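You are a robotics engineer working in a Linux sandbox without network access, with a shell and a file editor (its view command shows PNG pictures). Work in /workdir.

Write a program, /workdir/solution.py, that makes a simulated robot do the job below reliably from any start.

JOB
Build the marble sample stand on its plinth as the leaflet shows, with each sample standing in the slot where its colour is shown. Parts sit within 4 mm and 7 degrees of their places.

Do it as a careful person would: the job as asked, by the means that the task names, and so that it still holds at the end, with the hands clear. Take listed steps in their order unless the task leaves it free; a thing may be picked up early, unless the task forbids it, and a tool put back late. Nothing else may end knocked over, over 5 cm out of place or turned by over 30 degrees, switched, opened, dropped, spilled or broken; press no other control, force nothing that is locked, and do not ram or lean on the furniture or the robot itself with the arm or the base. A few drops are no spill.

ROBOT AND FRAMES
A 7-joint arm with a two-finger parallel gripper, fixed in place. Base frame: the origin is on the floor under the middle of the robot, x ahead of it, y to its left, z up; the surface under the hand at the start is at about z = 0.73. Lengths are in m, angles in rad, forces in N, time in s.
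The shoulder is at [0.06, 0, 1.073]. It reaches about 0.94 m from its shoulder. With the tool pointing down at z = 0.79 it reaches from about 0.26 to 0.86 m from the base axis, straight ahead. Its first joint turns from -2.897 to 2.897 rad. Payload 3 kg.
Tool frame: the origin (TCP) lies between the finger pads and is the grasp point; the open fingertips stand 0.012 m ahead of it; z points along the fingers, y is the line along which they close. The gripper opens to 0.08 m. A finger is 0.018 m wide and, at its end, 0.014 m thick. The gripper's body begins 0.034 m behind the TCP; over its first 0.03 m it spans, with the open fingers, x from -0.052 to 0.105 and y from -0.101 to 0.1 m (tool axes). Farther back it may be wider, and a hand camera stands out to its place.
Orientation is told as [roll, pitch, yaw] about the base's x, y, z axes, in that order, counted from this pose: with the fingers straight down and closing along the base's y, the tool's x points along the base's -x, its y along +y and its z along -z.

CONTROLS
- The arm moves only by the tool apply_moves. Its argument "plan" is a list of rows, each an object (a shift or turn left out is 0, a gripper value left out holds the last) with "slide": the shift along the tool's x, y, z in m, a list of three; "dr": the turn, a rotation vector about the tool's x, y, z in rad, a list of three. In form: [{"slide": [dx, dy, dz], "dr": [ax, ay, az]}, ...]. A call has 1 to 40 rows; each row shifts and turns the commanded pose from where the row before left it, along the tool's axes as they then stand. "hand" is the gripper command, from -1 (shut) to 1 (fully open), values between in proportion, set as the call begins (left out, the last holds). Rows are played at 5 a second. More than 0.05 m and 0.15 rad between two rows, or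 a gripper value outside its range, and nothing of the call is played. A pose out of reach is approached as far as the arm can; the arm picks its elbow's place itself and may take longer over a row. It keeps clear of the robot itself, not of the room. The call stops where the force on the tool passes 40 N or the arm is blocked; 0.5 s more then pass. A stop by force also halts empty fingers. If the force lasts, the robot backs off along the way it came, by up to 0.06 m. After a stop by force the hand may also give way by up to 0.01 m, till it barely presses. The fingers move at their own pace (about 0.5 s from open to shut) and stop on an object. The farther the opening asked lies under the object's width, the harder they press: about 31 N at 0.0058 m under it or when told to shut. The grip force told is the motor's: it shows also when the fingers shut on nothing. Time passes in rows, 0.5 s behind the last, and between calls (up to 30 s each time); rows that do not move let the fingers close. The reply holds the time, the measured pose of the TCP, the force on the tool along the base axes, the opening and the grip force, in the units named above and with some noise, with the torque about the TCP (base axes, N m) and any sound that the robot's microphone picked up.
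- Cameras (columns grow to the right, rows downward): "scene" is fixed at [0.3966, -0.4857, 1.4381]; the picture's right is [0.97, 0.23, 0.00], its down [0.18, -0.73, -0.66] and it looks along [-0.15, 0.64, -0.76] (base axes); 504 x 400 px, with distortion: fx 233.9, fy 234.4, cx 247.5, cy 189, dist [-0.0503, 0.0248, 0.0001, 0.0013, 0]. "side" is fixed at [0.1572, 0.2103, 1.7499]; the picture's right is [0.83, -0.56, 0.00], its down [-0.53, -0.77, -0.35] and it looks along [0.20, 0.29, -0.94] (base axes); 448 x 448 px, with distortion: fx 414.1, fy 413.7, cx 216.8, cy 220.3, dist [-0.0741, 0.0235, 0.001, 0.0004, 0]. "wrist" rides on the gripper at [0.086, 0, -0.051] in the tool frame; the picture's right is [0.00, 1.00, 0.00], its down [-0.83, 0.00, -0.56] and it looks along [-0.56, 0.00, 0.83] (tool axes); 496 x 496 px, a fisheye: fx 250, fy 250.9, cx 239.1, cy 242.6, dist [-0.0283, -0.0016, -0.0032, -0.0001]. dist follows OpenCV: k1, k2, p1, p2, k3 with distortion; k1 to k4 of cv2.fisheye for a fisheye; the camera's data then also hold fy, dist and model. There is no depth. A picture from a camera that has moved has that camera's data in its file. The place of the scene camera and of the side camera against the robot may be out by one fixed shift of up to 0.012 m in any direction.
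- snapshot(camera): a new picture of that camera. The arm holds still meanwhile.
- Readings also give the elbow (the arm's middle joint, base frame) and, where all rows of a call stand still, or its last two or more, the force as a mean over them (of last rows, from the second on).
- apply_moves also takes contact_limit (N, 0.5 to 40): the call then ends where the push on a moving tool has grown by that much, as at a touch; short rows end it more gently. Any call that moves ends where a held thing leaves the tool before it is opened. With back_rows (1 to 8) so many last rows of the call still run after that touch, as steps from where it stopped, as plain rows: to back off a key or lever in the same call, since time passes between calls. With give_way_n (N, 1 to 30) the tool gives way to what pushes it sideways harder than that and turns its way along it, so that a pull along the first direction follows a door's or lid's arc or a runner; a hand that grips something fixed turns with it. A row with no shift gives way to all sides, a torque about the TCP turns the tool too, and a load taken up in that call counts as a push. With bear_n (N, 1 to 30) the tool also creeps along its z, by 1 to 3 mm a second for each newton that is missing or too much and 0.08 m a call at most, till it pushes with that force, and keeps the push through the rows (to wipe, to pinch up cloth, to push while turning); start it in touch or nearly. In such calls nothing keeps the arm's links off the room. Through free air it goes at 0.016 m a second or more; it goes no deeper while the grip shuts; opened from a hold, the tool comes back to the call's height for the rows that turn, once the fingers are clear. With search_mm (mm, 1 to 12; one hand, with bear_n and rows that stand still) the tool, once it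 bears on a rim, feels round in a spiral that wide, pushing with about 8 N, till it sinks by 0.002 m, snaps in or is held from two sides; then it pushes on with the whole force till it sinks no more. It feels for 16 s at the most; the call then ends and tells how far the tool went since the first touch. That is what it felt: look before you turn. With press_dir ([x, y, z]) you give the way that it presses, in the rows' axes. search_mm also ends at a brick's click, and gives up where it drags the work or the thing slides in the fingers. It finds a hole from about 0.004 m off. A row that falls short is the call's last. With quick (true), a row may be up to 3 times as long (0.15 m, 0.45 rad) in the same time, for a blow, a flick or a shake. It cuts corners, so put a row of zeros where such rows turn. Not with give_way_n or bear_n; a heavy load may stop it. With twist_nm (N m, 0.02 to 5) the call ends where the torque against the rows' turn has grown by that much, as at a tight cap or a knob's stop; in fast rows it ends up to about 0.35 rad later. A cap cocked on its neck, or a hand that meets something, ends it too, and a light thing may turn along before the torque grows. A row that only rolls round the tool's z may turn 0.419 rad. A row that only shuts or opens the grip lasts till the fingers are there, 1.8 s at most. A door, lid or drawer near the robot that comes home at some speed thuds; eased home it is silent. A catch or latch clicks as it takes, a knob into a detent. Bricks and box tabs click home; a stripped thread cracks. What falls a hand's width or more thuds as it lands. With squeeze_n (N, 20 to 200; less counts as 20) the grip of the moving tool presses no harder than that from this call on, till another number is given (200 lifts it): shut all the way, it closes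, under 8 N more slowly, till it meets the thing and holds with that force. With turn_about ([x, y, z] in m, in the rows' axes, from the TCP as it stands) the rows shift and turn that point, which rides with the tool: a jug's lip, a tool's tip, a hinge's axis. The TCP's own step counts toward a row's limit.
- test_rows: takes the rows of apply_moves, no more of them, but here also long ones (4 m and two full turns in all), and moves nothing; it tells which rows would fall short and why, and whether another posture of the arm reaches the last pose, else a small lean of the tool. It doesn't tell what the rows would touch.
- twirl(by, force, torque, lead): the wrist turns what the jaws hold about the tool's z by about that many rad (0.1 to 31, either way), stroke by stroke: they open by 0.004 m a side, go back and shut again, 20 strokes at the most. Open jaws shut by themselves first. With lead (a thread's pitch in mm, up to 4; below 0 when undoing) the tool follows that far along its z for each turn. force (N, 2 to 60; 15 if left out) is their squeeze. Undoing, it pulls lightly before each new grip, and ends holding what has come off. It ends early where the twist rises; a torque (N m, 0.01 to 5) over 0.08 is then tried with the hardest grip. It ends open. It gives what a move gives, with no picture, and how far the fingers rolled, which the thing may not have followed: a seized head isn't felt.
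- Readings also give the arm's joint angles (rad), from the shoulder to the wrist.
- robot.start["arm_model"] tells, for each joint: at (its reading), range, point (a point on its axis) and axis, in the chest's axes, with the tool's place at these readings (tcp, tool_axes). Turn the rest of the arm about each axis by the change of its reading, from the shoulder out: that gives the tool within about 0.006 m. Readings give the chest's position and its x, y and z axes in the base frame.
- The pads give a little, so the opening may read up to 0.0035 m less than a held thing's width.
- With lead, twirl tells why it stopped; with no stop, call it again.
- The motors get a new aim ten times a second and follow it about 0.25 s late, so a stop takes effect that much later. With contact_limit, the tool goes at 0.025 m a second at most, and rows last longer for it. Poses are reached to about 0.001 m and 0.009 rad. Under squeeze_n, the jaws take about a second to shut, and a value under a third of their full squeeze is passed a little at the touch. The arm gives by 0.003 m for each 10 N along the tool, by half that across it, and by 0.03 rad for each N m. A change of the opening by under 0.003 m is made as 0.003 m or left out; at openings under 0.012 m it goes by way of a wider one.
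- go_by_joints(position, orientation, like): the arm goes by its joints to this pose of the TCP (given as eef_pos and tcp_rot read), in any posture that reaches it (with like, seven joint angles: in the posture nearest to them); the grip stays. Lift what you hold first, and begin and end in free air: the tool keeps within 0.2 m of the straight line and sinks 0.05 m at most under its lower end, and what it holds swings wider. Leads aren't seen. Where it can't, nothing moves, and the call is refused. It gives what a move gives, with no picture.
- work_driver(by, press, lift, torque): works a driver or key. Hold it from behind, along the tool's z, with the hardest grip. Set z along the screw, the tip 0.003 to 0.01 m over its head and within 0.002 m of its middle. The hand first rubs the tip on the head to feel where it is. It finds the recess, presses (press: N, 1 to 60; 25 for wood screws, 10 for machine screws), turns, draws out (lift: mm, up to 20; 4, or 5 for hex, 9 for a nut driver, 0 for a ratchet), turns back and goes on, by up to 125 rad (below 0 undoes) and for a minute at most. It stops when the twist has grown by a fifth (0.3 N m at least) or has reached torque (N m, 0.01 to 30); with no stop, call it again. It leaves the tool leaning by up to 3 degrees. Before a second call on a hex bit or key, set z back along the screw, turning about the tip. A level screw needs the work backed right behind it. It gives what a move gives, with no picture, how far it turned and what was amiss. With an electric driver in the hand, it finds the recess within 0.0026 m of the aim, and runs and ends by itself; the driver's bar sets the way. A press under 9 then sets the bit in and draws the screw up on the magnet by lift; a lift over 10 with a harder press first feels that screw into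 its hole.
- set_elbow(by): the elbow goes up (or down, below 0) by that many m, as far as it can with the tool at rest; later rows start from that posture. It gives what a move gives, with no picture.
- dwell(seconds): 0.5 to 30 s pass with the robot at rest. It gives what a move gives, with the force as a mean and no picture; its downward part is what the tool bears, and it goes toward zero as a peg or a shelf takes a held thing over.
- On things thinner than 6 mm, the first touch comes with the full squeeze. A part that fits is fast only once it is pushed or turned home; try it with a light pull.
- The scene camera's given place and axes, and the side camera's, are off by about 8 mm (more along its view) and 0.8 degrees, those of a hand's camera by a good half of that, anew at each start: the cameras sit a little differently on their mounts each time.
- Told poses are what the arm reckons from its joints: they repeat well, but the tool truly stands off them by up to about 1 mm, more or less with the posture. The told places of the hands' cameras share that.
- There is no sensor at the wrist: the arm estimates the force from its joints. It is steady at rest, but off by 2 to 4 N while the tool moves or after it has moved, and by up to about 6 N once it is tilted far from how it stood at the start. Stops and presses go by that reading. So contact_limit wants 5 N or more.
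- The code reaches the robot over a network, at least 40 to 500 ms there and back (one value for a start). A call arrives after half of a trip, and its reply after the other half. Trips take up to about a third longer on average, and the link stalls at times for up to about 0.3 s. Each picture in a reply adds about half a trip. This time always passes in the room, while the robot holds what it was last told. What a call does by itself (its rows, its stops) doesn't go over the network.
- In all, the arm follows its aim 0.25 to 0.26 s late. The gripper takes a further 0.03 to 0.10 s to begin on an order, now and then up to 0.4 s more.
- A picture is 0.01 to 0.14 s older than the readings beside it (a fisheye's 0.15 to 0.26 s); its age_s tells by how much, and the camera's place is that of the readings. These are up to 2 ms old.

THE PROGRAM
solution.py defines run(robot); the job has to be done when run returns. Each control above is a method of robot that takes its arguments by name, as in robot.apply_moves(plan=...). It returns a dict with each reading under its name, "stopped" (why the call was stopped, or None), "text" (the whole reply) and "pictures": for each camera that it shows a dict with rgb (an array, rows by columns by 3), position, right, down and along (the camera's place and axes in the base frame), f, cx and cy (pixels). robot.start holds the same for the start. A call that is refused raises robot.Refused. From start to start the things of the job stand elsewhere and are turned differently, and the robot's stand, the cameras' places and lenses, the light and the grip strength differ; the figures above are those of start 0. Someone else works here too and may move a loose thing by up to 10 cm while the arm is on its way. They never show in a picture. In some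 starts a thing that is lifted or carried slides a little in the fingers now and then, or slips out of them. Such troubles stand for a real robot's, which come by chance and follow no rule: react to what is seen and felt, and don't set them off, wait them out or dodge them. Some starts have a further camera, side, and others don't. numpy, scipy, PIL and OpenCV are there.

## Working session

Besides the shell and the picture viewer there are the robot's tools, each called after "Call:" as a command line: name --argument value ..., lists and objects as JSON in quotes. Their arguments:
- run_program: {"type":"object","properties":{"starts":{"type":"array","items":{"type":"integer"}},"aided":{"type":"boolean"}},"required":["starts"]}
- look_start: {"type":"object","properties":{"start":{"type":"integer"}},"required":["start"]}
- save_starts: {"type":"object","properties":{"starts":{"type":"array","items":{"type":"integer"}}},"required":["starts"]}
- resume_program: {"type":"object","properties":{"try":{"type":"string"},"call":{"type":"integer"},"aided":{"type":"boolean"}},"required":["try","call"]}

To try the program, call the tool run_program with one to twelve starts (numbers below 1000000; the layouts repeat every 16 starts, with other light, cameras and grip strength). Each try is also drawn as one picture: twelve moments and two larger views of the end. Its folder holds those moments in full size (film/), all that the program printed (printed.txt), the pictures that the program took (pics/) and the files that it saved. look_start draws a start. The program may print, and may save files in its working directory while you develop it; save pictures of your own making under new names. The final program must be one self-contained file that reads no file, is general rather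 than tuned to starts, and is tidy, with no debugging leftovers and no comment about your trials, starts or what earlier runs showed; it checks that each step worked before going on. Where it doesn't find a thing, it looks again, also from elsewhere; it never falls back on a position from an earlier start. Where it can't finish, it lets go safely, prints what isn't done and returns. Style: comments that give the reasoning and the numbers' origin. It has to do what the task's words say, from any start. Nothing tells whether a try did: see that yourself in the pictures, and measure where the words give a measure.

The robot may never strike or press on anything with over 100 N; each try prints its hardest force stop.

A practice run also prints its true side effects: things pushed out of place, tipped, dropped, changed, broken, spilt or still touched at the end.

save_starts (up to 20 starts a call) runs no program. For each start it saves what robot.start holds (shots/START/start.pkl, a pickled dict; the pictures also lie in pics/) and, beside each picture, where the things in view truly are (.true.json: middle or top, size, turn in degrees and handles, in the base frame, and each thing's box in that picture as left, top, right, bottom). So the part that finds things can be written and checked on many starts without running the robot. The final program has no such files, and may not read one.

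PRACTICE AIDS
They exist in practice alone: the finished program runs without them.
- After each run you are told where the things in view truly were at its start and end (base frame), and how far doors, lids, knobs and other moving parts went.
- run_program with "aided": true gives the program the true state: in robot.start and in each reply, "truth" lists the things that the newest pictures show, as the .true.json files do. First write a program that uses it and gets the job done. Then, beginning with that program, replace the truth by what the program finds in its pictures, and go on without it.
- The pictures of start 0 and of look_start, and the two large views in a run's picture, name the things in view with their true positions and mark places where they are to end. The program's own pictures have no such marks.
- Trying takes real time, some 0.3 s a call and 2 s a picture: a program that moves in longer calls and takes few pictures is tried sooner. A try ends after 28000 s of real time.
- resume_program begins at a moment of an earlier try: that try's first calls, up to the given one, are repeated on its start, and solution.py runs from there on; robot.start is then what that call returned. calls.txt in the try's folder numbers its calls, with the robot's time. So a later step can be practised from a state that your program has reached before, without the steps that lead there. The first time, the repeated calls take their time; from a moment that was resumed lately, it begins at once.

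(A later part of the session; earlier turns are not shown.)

```bash
cd /workdir; cat src/h_job.py; cat dev/harness.py dev/check.py dev/n.sh
```

```text
def in_plane(shift_x, shift_z, degrees):
    """A slide between the pads (mm), with a turn about the line along which they close."""
    return np.array([shift_x * MM, 0, shift_z * MM, 0, degrees * DEG, 0])


class Hold:
    """A part in the fingers. `pose` is where it was last seen in the tool frame."""

    # The pads centre a part and square it up. In their plane it is where it stood, which is
    # known better in height than along the table.
    SQUARED = np.array([0, 0.3 * MM, 0, 0.3 * DEG, 0, 0.3 * DEG])
    FIRM = SQUARED + in_plane(0.6, 0.4, 0.4)
    SLID = SQUARED + in_plane(15, 15, 15)
    SLIDES = [in_plane(x, z, degrees) for x in (0, -6, 6) for z in (0, 6, 12, -6)
              for degrees in (0, -5, 5, -10, 10)]

    def __init__(self, part, grip, hand):
        self.part, self.grip = part, grip
        x, _, z, _, about_y, _ = as_six(inv(hand) @ part.pose @ grip.taking)
        self.pose = self.taken = shift(x, 0, z) @ turn(Y * about_y) @ inv(grip.tool)
        self.level = turn(Y * np.arctan2(-hand[2, 0], -hand[2, 2]))
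        self.merit = 0.7

    def posed(self, view):
        return [(self.part.shape, view.hand @ self.pose)]

    def fit(self, view, others, sigma, span=None, start=(0,) * 6):
        shape, pose = self.part.shape, view.hand @ self.taken
        points = apply(pose, shape.core)
        points = points[view.open_to(points, others)]
        if len(points) < 4:
            raise Trouble("it is hidden in the fingers")
        tint = np.median(tint_of(log_light(sample_image(view.light, view.pixels(points)))), 0)
        return Fit([view], [(shape, pose)], view.hand @ self.level, sigma, others, span, start, tint)

    def measure(self, view, others):
        """Sees where the part is in the fingers. It may have slid, or been turned by a rim."""
        near = self.fit(view, others, self.FIRM)
        far = self.fit(view, others, self.SLID, in_plane(3, 3, 3))
        if max(near.merit, far.merit) < self.merit - 0.12:
            far = best_fit(self.fit(view, others, self.SLID, in_plane(3, 3, 3), start)
                           for start in self.SLIDES)
        note("hold", near.six / loose(1, 1, 1, 1), near.support, near.merit, round(near.count), "far", far.six[[0, 2, 4]] / [MM, MM, DEG], far.merit)
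        if far.merit > near.merit + 0.18:
            self.taken = inv(view.hand) @ far.move @ view.hand @ self.taken
            near = self.fit(view, others, self.FIRM)
        if near.merit < 0.25:
            raise Trouble("it doesn't show in the fingers")
        self.pose, self.merit = inv(view.hand) @ near.move @ view.hand @ self.taken, near.merit


class Job:
    """Takes the parts one by one and puts them in, checking each step."""

    # After a part has met a rim, it is aimed to one side and the other (mm); the play is 1.5 mm.
    # A cheek or a sample doesn't tell on which side it was stopped, so x and y take turns.
    SIDESTEPS = (0, 0.7, -0.7, 1.4, -1.4, 0, 2.1, -2.1, 0)
    DODGES = ((0, 0), (0, 0.8), (0, -0.8), (0.7, 0), (-0.7, 0), (0, 1.6), (0, -1.6), (1.3, 0),
              (-1.3, 0))

    def __init__(self, robot):
        self.arm = Arm(robot)
        self.bench = Bench(self.arm)
        self.hold, self.centred = None, False

    def travel(self, target, opening=None):
        """Goes to target clear of things, and sets the fingers on the way if an opening is given."""
        load = apply(self.hold.pose, self.hold.part.shape.skin) if self.hold else None
        way = self.bench.space().route(self.arm.pose, target, opening or self.arm.width, load)
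        if opening and abs(opening - self.arm.width) > 2 * MM:
            if len(way) > 1:
                self.arm.go(way.pop(0), rest=0)
            self.arm.open(opening)
        self.arm.go(*way, rest=3)

    def views_of(self, point):
        """Yields pictures of a place on the table from several sides, then of the whole bench."""
        bearing = np.arctan2(*(point[1::-1] - SHOULDER[1::-1]))
        frame = shift(*point[:2], self.bench.table) @ turn(Z * (bearing - np.pi / 2))
        poses = [frame @ looking_at(0, 0, 0, 340, yaw, slant)
                 for yaw, slant in ((0, 25), (70, 15), (-70, 15), (0, 40))]
        for pose in poses + [self.bench.plinth.pose @ looking_at(*spot) for spot in OVERVIEWS]:
            if reachable(pose):
                self.travel(pose, None if self.hold else 0.08)
                yield self.bench.look()

    def seek(self, part):
        """Looks for a part that isn't where it should be, and for its holder."""
        for view in self.views_of(part.pose[:3, 3]):
            if part.base and not self.bench.follow(view, part.base):
                self.bench.relocate(view, part.base)
            if self.bench.spot(view, part):
                return
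        raise Trouble("it can't be found")

    def take(self, part, grip):
        bench, arm = self.bench, self.arm
        self.travel(raised(part.pose @ grip.taking, LIFT), grip.opening)
        view = bench.look()
        # In a holder the part has only its play; seen with the holder, it is placed much better.
        if part.base and bench.follow(view, part.base):
            fit = bench.refit(view, part, part.pose, loose(0.4, 0.2, 0.2, 0.4))
        else:
            fit = bench.refit(view, part, part.pose, loose(3, 1, 0.2, 2), loose(4, 0, 0, 3))
        note("colour", bench.colour_shows(view, part, fit.pose))
        if fit.merit < (0.65 if part.shape is RAIL else 0.35):
            raise Trouble("it is not where it was")
        part.pose = fit.pose
        tool = part.pose @ grip.taking
        if arm.feel((raised(tool, LIFT - 5 * MM), 2 * MM), (tool, 5 * MM), limit=10):
            raise Trouble("the hand met something on its way down")
        arm.play([tool], 2)
        note("at grip", six(inv(tool) @ arm.pose))
        hold = Hold(part, grip, arm.pose)
        arm.open(0)
        note("closed", arm.width * 1000, arm.force)
        # The pads give a little, so the opening may read up to 3.5 mm under the part's width.
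        if not -4 * MM < arm.width - grip.width < 1.5 * MM:
            raise Trouble("the fingers did not close on it")
        self.hold, part.lost, part.base = hold, True, None
        # Out along its slot, which holds it by 18 mm at most.
        out = (part.pose @ grip.rock @ inv(part.pose))[:3, 2]
        if arm.feel((shift(*0.022 * out) @ tool, 3 * MM), limit=20):
            raise Trouble("it does not come up")
        arm.go(raised(tool, 0.05), rest=1)
        view = bench.look()
        if not self.centred:
            self.centre_on(view)
        self.check_hold(view)

    def centre_on(self, view):
        """Learns from the first part held where the middle of the fingers is, across the picture."""
        fit = self.hold.fit(view, self.bench.standing(), Hold.FIRM + np.r_[3 * MM * Y, 0, 0, 0],
                            np.r_[3 * MM * Y, 0, 0, 0])
        note("centre", fit.six / loose(1, 1, 1, 1), fit.merit)
        if fit.merit > 0.6:
            aside = shift(y=fit.six[1])
            self.arm.mount, self.centred = inv(aside) @ self.arm.mount, True
            self.arm.to_camera, view.hand = self.arm.to_camera @ aside, view.hand @ aside

    def holding(self):
        return self.hold and self.arm.width > self.hold.grip.width - 4 * MM

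    def check_hold(self, view):
        if not self.holding():
            raise Trouble("it has slipped out")
        self.hold.measure(view, self.bench.standing())

    def sight(self, hosts=False):
        """Sees the held part and the stand in one picture. Gives the part's pose."""
        bench, view = self.bench, self.bench.look()
        self.check_hold(view)
        held = self.hold.posed(view)
        if not bench.follow(view, bench.plinth, held):
            return None
        # The parts that will carry it may have shifted in their own play.
        for host, _ in self.hold.part.seats * hosts:
            if host.base:
                fit = bench.refit(view, host, host.pose, loose(0.4, 0.2, 0.2, 0.3), held=held)
                if fit.merit > 0.55 and fit.count > 15:
                    host.pose = fit.pose
        return held[0][1]

    def come_over(self, part):
        """Brings the held part over its seat, and finds the stand again if that has been moved."""
        for _ in range(2):
            self.travel(raised(part.goal(), SINK[part.shape] + 0.02) @ inv(self.hold.pose))
            if self.sight(hosts=True) is not None:
                return
            view = next(self.views_of(self.bench.plinth.pose[:3, 3]))
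            self.bench.relocate(view, self.bench.plinth, self.hold.posed(view))
        raise Trouble("the stand is not where it was")

    def line_up(self, part, hover):
        """Holds the part at a pose counted from its place. Gives how much too high it ends up."""
        wanted = apply(hover, CORNERS[part.shape]) - CORNERS[part.shape]
        # The arm lands within about 0.3 mm, so a closer landing is waited for a few times only.
        for allowed in (0.4, 0.45, 0.5, 0.6, 0.75, 1.0, 1.5):
            self.arm.settle(part.goal() @ hover @ inv(self.hold.pose))
            pose = self.sight()
            if pose is not None:
                misses = part.misses(pose) - wanted
                note("off", misses.mean(0) * 1000, np.abs(misses[:, :2]).max(0) * 1000)
                if np.abs(misses[:, :2]).max() < allowed * MM:
                    return misses[:, 2].mean()
        raise Trouble("it can't be lined up with its seat")

    def lower(self, part, dodge, force):
        """One try at putting the held part in. Gives its corners' heights over the floor."""
        arm, dodge = self.arm, shift(*np.array(dodge) * MM)
        hover, *way = [dodge @ pose for pose in WAYS_IN[part.shape]]
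        too_high = self.line_up(part, hover)
        goal = part.goal()
        tool = inv(hover) @ inv(goal) @ arm.target
        # Aimed 2 mm past the floor, it is pressed home.
        for k, pose in enumerate(way + [raised(dodge, self.hold.grip.short or -2 * MM)]):
            if arm.feel((goal @ raised(pose, -too_high) @ tool, 1.2 * MM), limit=force) and k == 0:
                break
        # A part that rests on a rim by one end turns in the fingers and is hardly felt.
        pose = self.sight()
        return part.misses(arm.pose @ self.hold.pose if pose is None else pose)[:, 2]

    def put_in(self, part):
        short, stops = self.hold.grip.short, [0, 0]
        self.come_over(part)
        for attempt, dodge in enumerate(self.DODGES):
            if len(part.seats) == 2:
                dodge = [self.SIDESTEPS[n] for n in stops]
            heights = self.lower(part, dodge, 7 + attempt)
            note("down", part.name, bool(self.arm.stopped), heights * 1000, dodge, self.arm.force)
            if heights.max() < (short + 1.5 * MM if short else 3 * MM):
                break
            # Stopped under the rim, a rail or the header has missed the cheeks with its notches.
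            stops[int(heights.max() > SINK[part.shape] - 6 * MM)] += 1
            self.arm.go(raised(self.arm.pose, SINK[part.shape] + 5 * MM - heights.min()),
                        spacing=5 * MM)
        else:
            raise Trouble("it does not go in")
        self.release(part.goal())
        part.base, part.lost = self.bench.plinth, False
        view = self.bench.look()
        self.bench.follow(view, self.bench.plinth)
        if not self.bench.confirm(view, part):
            raise Trouble("it has not stayed in its seat")

    def release(self, place):
        """Opens the fingers by 3 mm a side and draws them straight up."""
        hold, self.hold = self.hold, None
        hold.part.pose = place
        self.arm.open(hold.grip.release)
        self.arm.go(raised(self.arm.pose, LIFT + 5 * MM), spacing=0.015)

    def set_down(self, place):
        """Stands the held part on the table."""
        part = self.hold.part
        self.travel(raised(place, 0.025) @ inv(self.hold.pose))
        self.check_hold(self.bench.look())
        tool = place @ inv(self.hold.pose)
        self.arm.feel((raised(tool, 6 * MM), 3 * MM), (raised(tool, -2 * MM), 1.2 * MM), limit=8)
        left = self.arm.pose[2, 3] - tool[2, 3]
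        note("set down", left * 1000, bool(self.arm.stopped))
        if left > 5 * MM:
            self.arm.go(raised(tool, 0.04), spacing=0.01)
            raise Trouble("something lies where it was to be put down")
        self.release(place)
        part.lost = False

    def let_go(self):
        """Frees the hand after a trouble: what it still holds is put down on the table."""
        arm = self.arm
        if self.holding():
            part, grip, to_tool = self.hold.part, self.hold.grip, inv(self.hold.pose)
            space = self.bench.space()
            for place in (place for rest in RESTS[part.shape]
                          for place in self.bench.free_places(part, rest)):
                if strain(place @ to_tool) < 2 and space.admits(place @ to_tool, grip.release,
                                                                part.shape, place):
                    with suppress(Trouble):
                        self.travel(raised(place, 0.03) @ to_tool)
                        break
            arm.feel((raised(arm.pose, self.bench.table - arm.pose[2, 3]), 2 * MM), limit=8)
            self.release(arm.pose @ self.hold.pose)
        elif self.hold:
            self.hold.part.pose, self.hold = arm.pose @ self.hold.pose, None
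        elif self.bench.space().room(arm.pose, arm.width) < 10 * MM or arm.width < 6 * MM:
            arm.open(arm.width + 6 * MM)
            arm.go(raised(arm.pose, LIFT), spacing=0.015)

    def build(self, part):
        """Brings one part into the stand, whatever has become of it."""
        for _ in range(7):
            grip = None
            try:
                if part.lost:
                    self.seek(part)
                if part.base is self.bench.plinth and part.seated(part.pose):
                    return
                grip, place = self.bench.plan(part)
                note("grip", part.name, grip.cost, six(grip.tool @ DOWN), six(grip.rock)[3], grip.short * 1000, np.array(wrist(part.pose @ grip.taking)), place is not None)
                self.take(part, grip)
                if place is None:
                    self.put_in(part)
                    return
                self.set_down(place)
            except Trouble as trouble:
                print(f"The {part.name}: {trouble}.")
                note("TROUBLE", part.name, trouble, self.arm.stopped, self.arm.width * 1000)
                part.failed_grips.append(grip)
                with suppress(Trouble):
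                    self.let_go()
                part.lost = True
        raise Trouble(f"the {part.name} could not be put in")

    def inspect(self):
        """Looks at the finished stand from the front and both sides. Gives the parts not seen in it."""
        bench, doubtful = self.bench, list(self.bench.parts)
        for spot in INSPECTION:
            pose = bench.plinth.pose @ looking_at(*spot)
            if doubtful and reachable(pose):
                self.travel(pose, 0.08)
                view = bench.look()
                if not bench.follow(view, bench.plinth):
                    bench.relocate(view, bench.plinth)
                doubtful = [part for part in doubtful if not bench.confirm(view, part)]
        return doubtful

    def do(self, picture):
        self.bench.survey(picture)
        todo = self.bench.parts
        for _ in range(3):
            for part in todo:
                self.build(part)
            todo = self.inspect()
            if not todo:
                return
            for part in todo:
                part.lost = True
        raise Trouble("not all of the parts stay in their places")


def run(robot):
    job = Job(robot)
    try:
        job.do(robot.start["pictures"]["wrist"])
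        print("The stand is built, and every part was seen in its place.")
    except (Trouble, robot.Refused) as trouble:
        with suppress(Trouble, robot.Refused):
            job.let_go()
        left = [part.name for part in job.bench.parts
                if part.lost or part.base is not job.bench.plinth]
        print(f"Stopped, since {trouble}. Not in place: {', '.join(left) or 'all of the parts'}.")


# ---- dev harness (never in the final file)
import pickle as _pickle, time as _time, traceback as _tb
_run = run
class _Spy:
    def __init__(s, robot):
        s._r = robot; s.start = robot.start; s.Refused = robot.Refused; s.log = [('start', {}, robot.start)]
    def __getattr__(s, name):
        f = getattr(s._r, name)
        def call(**k):
            r = f(**k)
            q = dict(r)
            if q.get('pictures'):
                q['pictures'] = {c: dict(p, rgb=cv2.imencode('.png', np.asarray(p['rgb'], np.uint8))[1]) for c, p in q['pictures'].items()}
            s.log.append((name, k, q))
            return r
        return call
_notes = []
def note(*a):
    _notes.append('[%d] ' % (len(_spy.log) - 1) + ' '.join(str(np.round(x, 2).tolist()) if isinstance(x, (np.ndarray, float)) else str(x) for x in a))
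def six(p):
    s = as_six(p); return np.r_[s[:3] / MM, s[3:] / DEG].round(2)
def run(robot):
    global _spy
    _spy = _Spy(robot); del _notes[:]
    t = _time.process_time()
    try:
        _run(_spy)
    except Exception:
        note(_tb.format_exc()); print(_tb.format_exc()[-600:])
    finally:
        note('cpu', _time.process_time() - t)
        _pickle.dump(_spy.log, open('log.pkl', 'wb'))
        open('notes.txt', 'w').write('\n'.join(_notes) + '\n')
exec(open('/workdir/dev/lib.py').read())
# usage: check.py RUN : final errors from the last truth, slides and slips seen in the truth
T={'black':(-62,-58,765),'yellow':(0,-58,765),'green':(62,-58,765),'red':(-62,-12,807),'white':(0,-12,807),'blue':(62,-12,807),'brown':(-62,34,849),'pink':(0,34,849),'grey':(62,34,849),'header':(0,66,903)}
def tool(r):
    R=np.eye(4);R[:3,:3]=Rotation.from_euler('xyz',r['tcp_rot']).as_matrix();return shift(*r['eef_pos'])@R@DOWN
for d in sorted(glob.glob('/workdir/runs/%03d_start*'%int(sys.argv[1])),key=lambda d:int(d.split('start')[-1])):
    L=pickle.load(open(d+'/log.pkl','rb'));ev=[];ref=None;n0=0
    for i,(n,k,r) in enumerate(L):
        if 'eef_pos' not in r or 'truth' not in r: continue
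        if k.get('hand',0)>-1 and 'hand' in k: ref=None
        if r.get('stopped') and 'left the tool' in r['stopped']:
            t=[t for t in r['truth'] if t['name']==nm];t=min(t,key=lambda t:np.linalg.norm(np.array(t['centre'])-r['eef_pos'])) if t else {}
            ev.append('[%d] SLIP %s (+%d calls, up %.0f) -> %s tilt %s'%(i,nm.split()[0],i-n0,(r['eef_pos'][2]-z0)*1000,t.get('centre'),t.get('tilt')));ref=None
        if k.get('hand')==-1 and r['grip_width']>.003:
            t=min([t for t in r['truth'] if 'holder' not in t['name'] and 'plinth' not in t['name']],key=lambda t:np.linalg.norm(np.array(t['centre'])-r['eef_pos']))
            nm=t['name'];ref=apply(inv(tool(r)),np.array(t['centre']));n0=i;z0=r['eef_pos'][2];tl=t['tilt']
        elif ref is not None:
            ts=[t for t in r['truth'] if t['name']==nm]
            if ts:
                ps=[apply(inv(tool(r)),np.array(t['centre'])) for t in ts];j=np.argmin([np.linalg.norm(p-ref) for p in ps]);p=ps[j]
                if np.linalg.norm(p-ref)>.002 and np.linalg.norm(p-ref)<.05:
                    ev.append('[%d] slide %s (+%d%s) %s tilt %s>%s'%(i,nm.split()[0],i-n0,' feel' if 'contact_limit' in k else '',((p-ref)*1000).round(1),tl,ts[j]['tilt']));ref=p
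                tl=ts[j]['tilt']
    last={}
    for n,k,r in L[-6:]:
        for t in r.get('truth',[]): last.setdefault(t['name'],{})[tuple(np.round(t['centre'],2))]=t
    bad=[];worst=0
    if 'stand plinth' in last:
        p=list(last['stand plinth'].values())[-1];F=inv(shift(*p['centre'][:2])@turn(Z*p['yaw']*DEG))
        for nm,want in [(k,[v]) for k,v in T.items()]+[('stepped',[(-104,20,823),(104,20,823)]),('rail',[(0,-12,782),(0,34,824)])]:
            got=[apply(F,np.array(t['centre']))*1000 for n,ts in last.items() if nm in n for t in ts.values()]
            for w in want:
                e=min([np.linalg.norm(g-w) for g in got],default=99)
                if e>4: bad.append(nm)
                else: worst=max(worst,e)
    N=open(d+'/notes.txt').read()
    print(d.split('/')[-1],'calls',len(L),'worst %.1f'%worst,'BAD' if bad else 'ok',len(bad) or '','downs',N.count('] down '),'troubles',N.count('TROUBLE'))
    for e in ev: print('    ',e)
#!/bin/bash
# dev/n.sh RUN FROM TO [grep]
awk -v a=$2 -v b=$3 '{n=$1; gsub(/[\[\]]/,"",n); if (n+0>=a && n+0<=b) print}' /workdir/runs/$(printf %03d ${1%_*})_start${1#*_}/notes.txt | grep -E "${4:-.}" | sed 's/, / /g; s/sample of the //; s/-0\.0\b/0/g; s/\.0\b//g' | cut -c1-${W:-170}
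```

```bash
cd /workdir; cat dev/lib.py dev/plan_test.py dev/hold_test.py build.py
```

```text
import glob,os,pickle,json,sys
_src=''.join(open(f).read() for f in sorted(glob.glob('/workdir/src/[a-y]_*.py')))
exec(compile(_src,'src','exec'))
np.set_printoptions(suppress=True,linewidth=200,precision=3)
sys.path.insert(0,'/workdir')
def start(i): return pickle.load(open(f'/workdir/shots/{i}/start.pkl','rb'))
def truth(i):
    cwd=os.getcwd(); os.chdir('/workdir'); import truthtab; t=truthtab.things(i%16); os.chdir(cwd); return t
def tpose(t,z):
    return shift(t['centre'][0],t['centre'][1],z)@turn(Z*t['yaw']*DEG)
def mosaic(ims,cols,path,sc=1,rot=True):
    ims=[cv2.resize(np.ascontiguousarray((i[::-1,::-1] if rot else i).clip(0,255).astype(np.uint8)),None,fx=sc,fy=sc,interpolation=cv2.INTER_CUBIC) for i in ims]
    while len(ims)%cols: ims.append(np.zeros_like(ims[0]))
    cv2.imwrite(path,np.vstack([np.hstack(ims[r:r+cols]) for r in range(0,len(ims),cols)])[:,:,::-1])
def overlay(view,parts,others=(),sc=3,crop=True,pad=25,col=(0,255,255)):
    e=Edges(view,parts,others,3)
    im=cv2.resize(((view.rgb/255)**0.75*255).clip(0,255).astype(np.uint8),None,fx=sc,fy=sc,interpolation=cv2.INTER_CUBIC)
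    m,miss=agreement(e.place,e.quality,np.zeros(len(e.place)),1.5)
    for p,q in zip(e.pixels,m):
        cv2.circle(im,tuple(np.rint(((p+.5)*sc-.5)*8).astype(int).tolist()),8,(0,255,0) if q>.4 else (255,255,0) if q>.15 else (255,0,0),-1,cv2.LINE_AA,3)
    if crop and len(e.pixels):
        a=(e.pixels.min(0)-pad).clip(0).astype(int)*sc;b=(e.pixels.max(0)+pad).astype(int)*sc
        im=im[a[1]:b[1],a[0]:b[0]]
    return im[::-1,::-1]
def sheet(ims,path,W=1500):
    rows=[];row=[];w=0
    for i in ims:
        if row and w+i.shape[1]>W: rows.append(row);row=[];w=0
        row.append(i);w+=i.shape[1]+4
    rows.append(row);out=[]
    W=max(sum(i.shape[1]+4 for i in r) for r in rows)
    for r in rows:
        h=max(i.shape[0] for i in r)+4;c=np.zeros((h,W,3),np.uint8);x=0
        for i in r: c[:i.shape[0],x:x+i.shape[1]]=i;x+=i.shape[1]+4
        out.append(c)
    cv2.imwrite(path,np.vstack(out)[:,:,::-1])
def six(p): s=as_six(p); return np.r_[s[:3]/MM,s[3:]/DEG].round(2)
def note(*a): print(' '.join(str(np.round(x, 2).tolist()) if isinstance(x, (np.ndarray, float)) else str(x) for x in a))
def rundir(n): return glob.glob('/workdir/runs/%03d_start%s'%(int(str(n).split('_')[0]),(str(n).split('_')+['*'])[1]))[0]
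def runlog(n):
    L=pickle.load(open(rundir(n)+'/log.pkl','rb'))
    for name,k,r in L[1:]:
        for p in (r.get('pictures') or {}).values(): p['rgb']=cv2.imdecode(p['rgb'],1)
    return L
def runviews(n,he=np.eye(4)):
    out={};w=.08
    for i,(name,k,r) in enumerate(runlog(n)):
        w=r.get('grip_width',w)
        if 'wrist' in (r.get('pictures') or {}): out[i]=View(r['pictures']['wrist'],w,he)
    return out
def runstart(n): return int(re.search(r'start(\d+)',rundir(n)).group(1))
import re
def ortho(v,pose,ra,rb,res=.5,axes=(0,2),at=0,gridstep=0,gamma=1):
    A,B=np.meshgrid(np.arange(ra[0],ra[1],res),np.arange(rb[1],rb[0],-res))
    P=np.full(A.shape+(3,),float(at));P[...,axes[0]]=A;P[...,axes[1]]=B
    im=(((sample_image(v.rgb,v.pixels(apply(pose,P*MM)),cv2.INTER_CUBIC).clip(0,255)/255)**gamma)*255).astype(np.uint8).copy()
    if gridstep:
        for x in np.arange(np.ceil(ra[0]/gridstep)*gridstep,ra[1],gridstep):
            i=int(round((x-ra[0])/res));im[::5,min(i,im.shape[1]-1)]=(0,255,255);cv2.putText(im,'%d'%x,(i+1,10),0,.33,(255,0,255))
        for y in np.arange(np.ceil(rb[0]/gridstep)*gridstep,rb[1],gridstep):
            i=int(round((rb[1]-y)/res));im[min(i,im.shape[0]-1),::5]=(0,255,255);cv2.putText(im,'%d'%y,(1,i-1),0,.33,(255,0,255))
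    return im
class EndOfLog(Exception): pass
class Replay:
    class Refused(Exception): pass
    def __init__(s,n,upto=10**9): s.L=runlog(n);s.start=s.L[0][2];s.i=0;s.upto=upto
    def __getattr__(s,name):
        def call(**k):
            if s.i+1>=len(s.L) or s.i>=s.upto: raise EndOfLog()
            if s.L[s.i+1][0]!=name: print('replay diverges at',s.i+1,name,s.L[s.i+1][0]); raise EndOfLog()
            s.i+=1; return s.L[s.i][2]
        return call
def replay(n,upto=10**9,quiet=True):
    """runs the current src on a log; returns {call: [Fit,...]} and the job"""
    global note,Fit,Job
    R=Replay(n,upto);fits={};old=note,Fit.__init__,Job.__init__;jobs=[]
    pr=note
    note=(lambda *a:None) if quiet else (lambda *a:pr('[%d]'%R.i,*a))
    def init(self,*a,**k): old[1](self,*a,**k); fits.setdefault(R.i,[]).append(self)
    def jinit(self,*a,**k): jobs.append(self); old[2](self,*a,**k)
    Fit.__init__=init;Job.__init__=jinit
    try: run(R)
    except (EndOfLog,Trouble) as e: print('end',R.i,repr(e))
    finally: note,Fit.__init__,Job.__init__=old
    return fits,jobs[0],R
def fitpic(f,k=0,**kw): return overlay(f.views[k],[(s,f.move@p) for s,p in f.parts],f.others,**kw)
NAMES='PLINTH RAIL RACK CHEEK_HOLDER CHEEK HEADER SAMPLE LEAFLET'.split()
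def old_fits(n,upto=10**9):
    """replays a run with its own code; gives its Fit calls as dicts for the present code"""
    cache='/tmp/fits_%s_%d.pkl'%(n,upto);R=Replay(n,upto)
    if not os.path.exists(cache):
        import inspect
        src=open(rundir(n)+'/solution.py').read().split('# ---- dev harness')[0]
        G={'note':lambda *a:None,'six':six,'print':lambda *a,**k:None};exec(compile(src,'old','exec'),G)
        name={id(G[k]):k for k in NAMES};out=[];fi=G['Fit'].__init__;vi=G['View'].__init__
        def vinit(s,pic,*a,**k): vi(s,pic,*a,**k);s.idx=0 if pic is R.start['pictures']['wrist'] else R.i
        def finit(s,*a,**k):
            fi(s,*a,**k);b=inspect.signature(fi).bind(s,*a,**k);b.apply_defaults();d=dict(b.arguments);del d['self']
            d['views']=[(v.idx,v.opening,v.camera.copy(),v.hand.copy()) for v in d['views']]
            for key in('parts','others'): d[key]=[(name[id(sh)],p.copy()) for sh,p in d[key]]
            who=[sys._getframe(q).f_code.co_name for q in (1,2,3)]
            out.append(dict(i=R.i,who=who,args=d,move=s.move,support=s.support))
        G['Fit'].__init__=finit;G['View'].__init__=vinit
        try: G['run'](R)
        except BaseException as e: print('end',R.i,repr(e)[:80])
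        pickle.dump(out,open(cache,'wb'))
    out=pickle.load(open(cache,'rb'));V={}
    for f in out:
        d=f['args'];vs=[]
        for idx,op,cam,hand in d['views']:
            if idx not in V: V[idx]=View(R.L[idx][2]['pictures']['wrist'],op,np.eye(4))
            import copy;v=copy.copy(V[idx]);v.camera,v.hand=cam,hand;vs.append(v)
        d['views']=vs;f['shape']=d['parts'][0][0]
        for key in('parts','others'): d[key]=[(globals()[k],p) for k,p in d[key]]
    return out
# plans all grips and routes on the 16 layouts from the truth, with no robot
exec(open('/workdir/dev/lib.py').read())
import time
LEAF={3:(.442,.784,-47),0:(.366,.822,-35),15:(.364,.868,-44),8:(.573,.706,-53),9:(.781,.279,-87.6)}
PL={15:(.423,.564,-45),1:(.648,-.1,-90),3:(.529,.458,-45),7:(.4875,.4935,-45),13:(.648,-.1,-90),14:(.529,.458,-45)}
class FakeArm:
    width=.08
    def go(s,*t,**k): s.pose=t[-1]; s.way.append(len(t))
    def open(s,w): s.width=w
def world(i):
    global colour_at,match_colours
    T=truth(i);g=lambda n:[t for t in T if t['name']==n]
    j=Job.__new__(Job);j.hold=None;j.arm=FakeArm();j.arm.way=[];b=j.bench=Bench(j.arm)
    P=tpose(g('stand plinth')[0],.752) if g('stand plinth') else shift(*PL[i][:2],.752)@turn(Z*PL[i][2]*DEG)
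    b.plinth=Part('plinth',PLINTH,P)
    rack=tpose(g('header sign')[0],.736)@inv(HEADER_HELD)
    cs=sorted(g('stepped cheek'),key=lambda t:-t['centre'][1]);holder=tpose(cs[0],.736)@inv(CHEEKS_HELD[0])
    leaf=shift(*LEAF[i][:2],.733)@turn(Z*LEAF[i][2]*DEG) if i in LEAF else shift(5,5,0)
    old=colour_at,match_colours
    colour_at=lambda *a:np.zeros(3);match_colours=lambda *a:([4,8,6,7,2,1,5,0,3],1)
    b.list_parts([],rack,holder,leaf,*[tpose(t,.754) for t in g('slotted rail')])
    colour_at,match_colours=old
    j.arm.pose=P@looking_at(0,0,0,300,75,15)
    return j
def carry(j,p,out):
    b=j.bench
    for k in range(4):
        g,place=b.plan(p);tool=p.pose@g.taking
        out.append('%s(%s t%d r%d %.3f%s)'%(p.name[:4] if p.shape is not SAMPLE else 's',','.join('%d'%round(x*1000) for x in g.tool[:3,3]),round(np.degrees(np.arccos(min(1,-tool[2,2])))),round(six(g.rock)[3]),wrist(tool)[0],'' if place is None else ' RELAY'))
        j.travel(raised(tool,.04),g.opening);j.hold=Hold(p,g,tool);p.lost=True;p.base=None;j.arm.pose=raised(tool,.05);j.arm.width=g.width
        end=p.goal() if place is None else place
        j.travel(raised(end,SINK[p.shape]+.02 if place is None else .025)@g.tool)
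        j.hold=None;p.pose=end;p.lost=False;j.arm.pose=raised(end@g.tool,.045+g.short);j.arm.width=g.release
        if place is None: p.base=b.plinth;return
    raise Trouble('relays without end')
if __name__=='__main__':
  note=lambda *a:None
  for i in map(int,sys.argv[1:]):
    j=world(i);out=[];t=time.time()
    for p in j.bench.parts:
        try: carry(j,p,out)
        except Trouble as e: out.append('!!'+p.name+str(e));j.hold=None;p.pose=p.goal();p.lost=False
    print(i,round(time.time()-t),' '.join(out))
exec(open('/workdir/dev/lib.py').read())
# usage: hold_test.py RUN [calls] : Hold.measure from wrong priors must come to the same pose
def cases(run):
    first={}
    for f in old_fits(run):
        if f['who'][:2]==['fit','measure']: first.setdefault(f['i'],[]).append(f)
    return first
def hold_of(f,prior=None):
    A=f['args'];v=A['views'][0];sh,p=A['parts'][0]
    h=Hold.__new__(Hold);h.part=type('P',(),{'shape':sh});h.pose=h.taken=inv(v.hand)@p if prior is None else prior
    h.level=inv(v.hand)@A['frame'];h.merit=.7
    return h,v,sh,A['others']
note=lambda *a:None
if __name__=='__main__':
    run=sys.argv[1];C=cases(run);rng=np.random.default_rng(0);ims=[]
    for i in map(int,sys.argv[2:]):
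        h,v,sh,o=hold_of(C[i][-1])
        try: h.measure(v,o)
        except Trouble as t: print(i,t);continue
        ref=h.pose;out=[];ims.append(overlay(v,[(sh,v.hand@ref)],o,sc=2,pad=15))
        d0=np.abs(apply(inv(hold_of(C[i][-1])[0].pose)@ref,CORNERS[sh])-CORNERS[sh]).max(0)*1000
        for k in range(8):
            s=[1.5,4,8,8][k%4];e=in_plane(*rng.uniform(-s,s,3))
            g=hold_of(C[i][-1],h.level@step(e)@inv(h.level)@ref)[0];g.merit=h.merit
            try:
                g.measure(v,o);d=np.abs(apply(inv(ref)@g.pose,CORNERS[sh])-CORNERS[sh]).max(0)*1000
                out.append('%.1f/%.1f(%.0f)'%(d[:2].max(),d[2],g.merit*100))
            except Trouble: out.append('lost')
        print(i,C[i][-1]['shape'],'m%.2f'%h.merit,'moved',d0.round(1),' '.join(out))
    sheet(ims,'/tmp/a.png',1600)
"""python build.py dev [extra.py] | final"""
import glob,sys,re
src=''.join(open(f).read() for f in sorted(glob.glob('/workdir/src/[a-y]_*.py')))
if sys.argv[1]=='dev':
    for f in sys.argv[2:]: src+='\n'+open(f).read()
    src+=open('/workdir/dev/harness.py').read()
else:
    src=re.sub(r'(?m)^ *note\(.*\n','',src)
    assert 'note(' not in src
compile(src,'solution.py','exec')
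open('/workdir/solution.py','w').write(src)
print(len(src.splitlines()),'lines')
```

```bash
cd /workdir; python dev/check.py 14; python dev/check.py 13; ls runs/014_start53 runs/014_start53/film
```

```text
014_start48 calls 325 worst 2.1 BAD 4 downs 10 troubles 0
014_start49 calls 271 worst 1.0 BAD 7 downs 8 troubles 2
014_start50 calls 290 worst 1.0 BAD 7 downs 9 troubles 1
014_start52 calls 382 worst 1.4 BAD 4 downs 15 troubles 0
014_start53 calls 205 worst 0.0 BAD 14 downs 7 troubles 7
     [121] slide header (+8 feel) [-0.8 -0.  -4. ] tilt 0>5
     [145] slide header (+32 feel) [-0.4 -0.4 -2.6] tilt 0>5
     [151] slide header (+38 feel) [0.6 0.1 2.3] tilt 4>1
     [170] slide header (+8 feel) [-0.1 -0.8 -3.9] tilt 0>5
     [172] slide header (+10) [11.6  0.4 17.1] tilt 5>34
     [173] slide header (+11) [ -7.8   0.  -11.6] tilt 34>15
     [174] slide header (+12 feel) [-1.4  0.7 -6.1] tilt 15>7
014_start54 calls 321 worst 1.0 BAD 7 downs 10 troubles 3
     [137] slide header (+12 feel) [-1.8 -0.1 -3.1] tilt 0>5
     [145] slide header (+20 feel) [ 1.  -0.2  2.4] tilt 4>0
014_start55 calls 501 worst 1.4 BAD 7 downs 23 troubles 2
     [149] slide header (+18 feel) [-1.   0.3 -4.5] tilt 4>0
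     [313] slide header (+28 feel) [ 0.5 -0.5  3.4] tilt 2>5
     [326] slide header (+41 feel) [-1.2  0.1 -3. ] tilt 4>0
     [337] slide header (+52 feel) [0.8 0.2 3. ] tilt 1>5
     [350] slide header (+65 feel) [-0.7 -0.9 -6.2] tilt 5>3
014_start56 calls 372 worst 1.0 BAD 4 downs 13 troubles 1
014_start57 calls 380 worst 1.4 BAD 4 downs 15 troubles 1
     [199] SLIP yellow (+1 calls, up 13) -> [0.652, 0.243, 0.761] tilt 0
     [213] slide yellow (+4) [0.3 0.9 4.5] tilt 1>1
     [358] slide white (+1 feel) [-3.4  0.2 19.5] tilt 0>0
014_start58 calls 325 worst 1.7 BAD 4 downs 10 troubles 0
014_start60 calls 411 worst 0.9 BAD 4 downs 17 troubles 2
     [79] SLIP slotted (+2 calls, up 50) -> [0.279, 0.354, 0.742] tilt 0
     [179] slide green (+4) [1.5 0.2 3.4] tilt 0>0
014_start61 calls 114 worst 0.0 BAD 11 downs 3 troubles 7
     [91] SLIP slotted (+1 calls, up 22) -> [0.503, -0.381, 0.742] tilt 0
     [102] SLIP slotted (+2 calls, up 49) -> [0.533, -0.373, 0.744] tilt 90
013_start21 calls 260 worst 1.4 BAD 7 downs 7 troubles 3
013_start32 calls 263 worst 0.8 BAD 7 downs 7 troubles 0
013_start35 calls 78 worst 0.0 BAD 14 downs 0 troubles 7
     [27] SLIP stepped (+2 calls, up 50) -> [0.757, 0.416, 0.832] tilt 11
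013_start47 calls 277 worst 1.5 BAD 7 downs 8 troubles 0
     [116] slide yellow (+1 feel) [ 5.6  1.  21.8] tilt 0>0
     [117] slide yellow (+2) [ 7.2  5.5 26.8] tilt 0>0
runs/014_start53:
calls.txt
film
film.png
log.pkl
notes.txt
pics
printed.txt
solution.py

runs/014_start53/film:
00_0s.png
01_21s.png
02_58s.png
03_79s.png
04_101s.png
05_124s.png
06_157s.png
07_186s.png
08_221s.png
09_266s.png
10_345s.png
11_401s.png
```

View /workdir/start0/pics/000_scene.png

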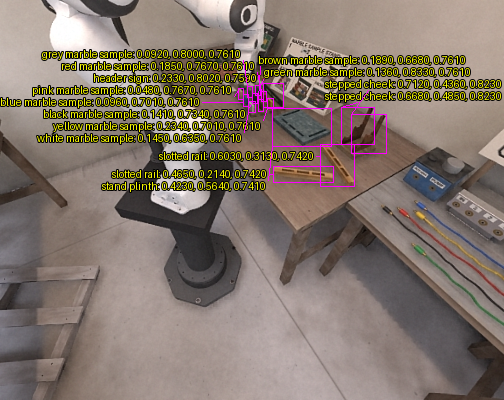

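```bash
cd /workdir; dev/n.sh 14_53 105 210 'grip|hold|off|down|TROUBLE|set down|closed|confirm|follow stand|spot' | head -120
```

```text
[106] confirm back rail 0.88 0.5 [-0.24 0.36 -0.39]
[106] grip header 0 [45 0 36 0 0 180] 0 0 [0.55 0.57 -1.05] False
[112] at grip [0.31 0.19 -0.2 -0.04 -0.12 0.06]
[113] closed 5.6 [0.6 -1.1 0.2]
[116] hold [-0.08 -0.06 0.15 -0.03 -0.07 0.12] 0.82 0.78 56 far [5 -0.53 0.24] 0.38
[118] hold [-0.07 -0.03 0.24 -0.08 0.02 0.07] 0.78 0.76 56 far [4.97 -0.32 0.73] 0.31
[120] hold [-0.09 -0.03 0.16 -0.06 -0.01 0.08] 0.79 0.79 56 far [5.22 -0.49 0.7] 0.31
[120] off [-0.39 0.02 0.87] [0.39 0.05]
[122] hold [-0.09 -0.01 0.27 0.21 0.2 -0.06] 0.43 0.22 55 far [10.09 0.4 -4.12] 0.48
[122] down header True [17.47 -0.07] [0 0] [0.2 -1 2.6]
[125] hold [-0.02 -0.06 0.14 0.06 0.01 0.07] 0.64 0.37 45 far [0.09 -1.13 -0.26] 0.6
[125] off [-0.77 -0.08 1.26] [0.79 0.28]
[127] hold [0.01 0.01 0.23 0.05 0.03 0.04] 0.55 0.34 50 far [5.6 0.69 1.07] 0.27
[127] off [-0.34 -0.27 0.05] [0.36 0.87]
[129] hold [-0.01 -0.06 0.17 0.07 0.17 -0.1] 0.53 0.29 49 far [4.73 0.87 0.98] 0.26
[129] off [-0.08 0.19 0.7] [0.09 0.37]
[131] hold [0 -0.11 0.25 0.05 0.07 -0.02] 0.49 0.28 49 far [3.53 1.36 0.76] 0.24
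[131] down header True [13.09 13.48] [0.7 0] [1.5 -0.6 0.4]
[134] hold [0.04 -0.02 0.46 0.04 -0.03 0.02] 0.58 0.36 50 far [1.5 1.91 0.35] 0.31
[134] off [-0.53 -1.43 0.52] [0.55 1.78]
[136] hold [0.02 -0.04 0.48 0.09 0 0.04] 0.59 0.35 50 far [-3.46 1.65 -0.08] 0.39
[136] off [0.06 -0.91 -0.63] [0.08 1.22]
[138] hold [0.02 -0.03 0.54 0.1 -0.03 0.03] 0.62 0.38 50 far [-1.01 2.07 0.09] 0.32
[138] off [0.19 -0.41 -0.13] [0.21 0.86]
[140] hold [0.01 0.01 0.31 0.07 -0.02 0.03] 0.53 0.32 50 far [-2.1 0.9 -0.04] 0.29
[140] off [-0.01 -0.21 0.75] [0.03 0.62]
[142] hold [0.02 -0.05 0.44 0.08 -0.01 0.04] 0.6 0.33 50 far [-1.02 1.36 0.1] 0.41
[142] off [0.34 -0.54 -0.61] [0.36 0.78]
[144] hold [0.01 -0.05 0.44 0.09 -0.03 0.04] 0.58 0.33 50 far [0.39 0.4 1.07] 0.27
[144] off [0.02 -0.25 0.02] [0.04 0.49]
[146] hold [-0.08 -0.13 0.03 0.2 0 -0.24] 0.47 0.32 50 far [-19.23 -2.4 -2.43] 0.27
[146] down header True [22.06 17.94] [-0.7 0] [-0.1 -1.2 1.8]
[149] hold [0 0 0.05 0.03 -0.19 -0.17] 0.49 0.25 49 far [-22.61 -0.03 -2.1] 0.28
[149] TROUBLE header it doesn't show in the fingers None 5.6
[156] spot header None 0.84 0.4 [477.54 9.11 730.76 0 0 89.65]
[156] spot header None 0.84 0.4 [477.54 9.1 730.76 0 0 89.66]
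[156] spot header None 0.84 0.4 [477.55 9.12 730.75 0 0 89.65]
[156] grip header 0 [-45 0 36 0 0 0] 0 0 [0.34 0.17 -1.65] False
[161] at grip [0.05 0.04 -0.57 0.26 -0.04 0.21]
[162] closed 5.6 [1.1 -1.2 -0.3]
[165] hold [-0.19 -0.05 -0.07 0.17 -0.22 0.12] 0.78 0.78 56 far [-7.25 -1.46 -0.93] 0.29
[167] hold [-0.02 -0.02 -0.17 0.23 -0.2 0.05] 0.71 0.53 56 far [0.12 -0.95 -0.37] 0.73
[169] hold [-0.04 0.01 0.31 0.2 -0.17 0.02] 0.64 0.52 56 far [-1.3 0.18 0] 0.3
[169] off [0.03 0.2 0.52] [0.04 0.28]
[171] hold [0.02 -0.24 0.17 0.07 -0.04 0.04] 0.37 0.23 53 far [-1.23 0.8 -1.02] 0.41
[171] TROUBLE header it doesn't show in the fingers stopped in row 27: the force on the tool changed by as much as was asked; the commanded pose now lies on the row's lin
[181] spot header None 0.67 0.66 [481.84 12.28 731.33 0 0 88.2]
[181] spot header None 0.67 0.66 [482.05 14.7 730.72 0 0 88.15]
[181] spot header None 0.66 0.66 [481.49 4.46 731.28 0 0 88.28]
[181] grip header 0.8 [-25 0 36 0 0 0] 0 0 [0.35 0.17 -1.57] False
[185] TROUBLE header the hand met something on its way down stopped in row 13: the force on the tool changed by as much as was asked; the commanded pose now lies on the r
[192] spot header None 0.58 0.59 [484.23 -12.84 737.86 69.86 68.37 68.37]
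[192] spot header None 0.58 0.59 [484.23 -12.84 737.89 69.86 68.37 68.37]
[192] spot header None 0.55 0.59 [530.17 -13.79 738.08 -69.89 -68.33 68.33]
[192] spot header None 0.55 0.59 [530.16 -13.79 738.11 -69.88 -68.34 68.34]
[192] TROUBLE header there is no room to grip it None 79.9
[196] spot header None 0.56 0.58 [485.18 -9.61 734.85 69.72 68.6 68.6]
[196] spot header None 0.56 0.58 [485.2 -9.64 734.84 69.71 68.61 68.61]
[196] spot header None 0.56 0.58 [485.2 -9.62 734.82 69.71 68.61 68.61]
[196] spot header None 0.55 0.58 [531.17 -10.28 735.25 -69.71 -68.61 68.61]
[196] spot header None 0.55 0.58 [531.17 -10.28 735.21 -69.71 -68.61 68.61]
[196] spot header None 0.55 0.58 [531.17 -10.28 735.23 -69.71 -68.62 68.62]
[196] TROUBLE header there is no room to grip it None 79.9
[200] spot header None 0.57 0.58 [485.17 -10.2 735.24 69.8 68.48 68.48]
[200] spot header None 0.57 0.58 [485.17 -10.18 735.23 69.8 68.47 68.48]
[200] spot header None 0.55 0.57 [531.05 -10.98 735.5 -69.83 -68.42 68.42]
[200] spot header None 0.55 0.57 [531.05 -10.98 735.5 -69.83 -68.42 68.42]
[200] TROUBLE header there is no room to grip it None 79.9
[204] spot header None 0.56 0.58 [485.01 -10.39 735.21 69.77 68.51 68.51]
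[204] spot header None 0.56 0.58 [485 -10.37 735.23 69.78 68.51 68.51]
[204] spot header None 0.54 0.58 [531 -11.18 735.36 -69.78 -68.49 68.49]
[204] spot header None 0.54 0.58 [530.99 -11.18 735.36 -69.79 -68.49 68.49]
[204] TROUBLE header there is no room to grip it None 79.9
```

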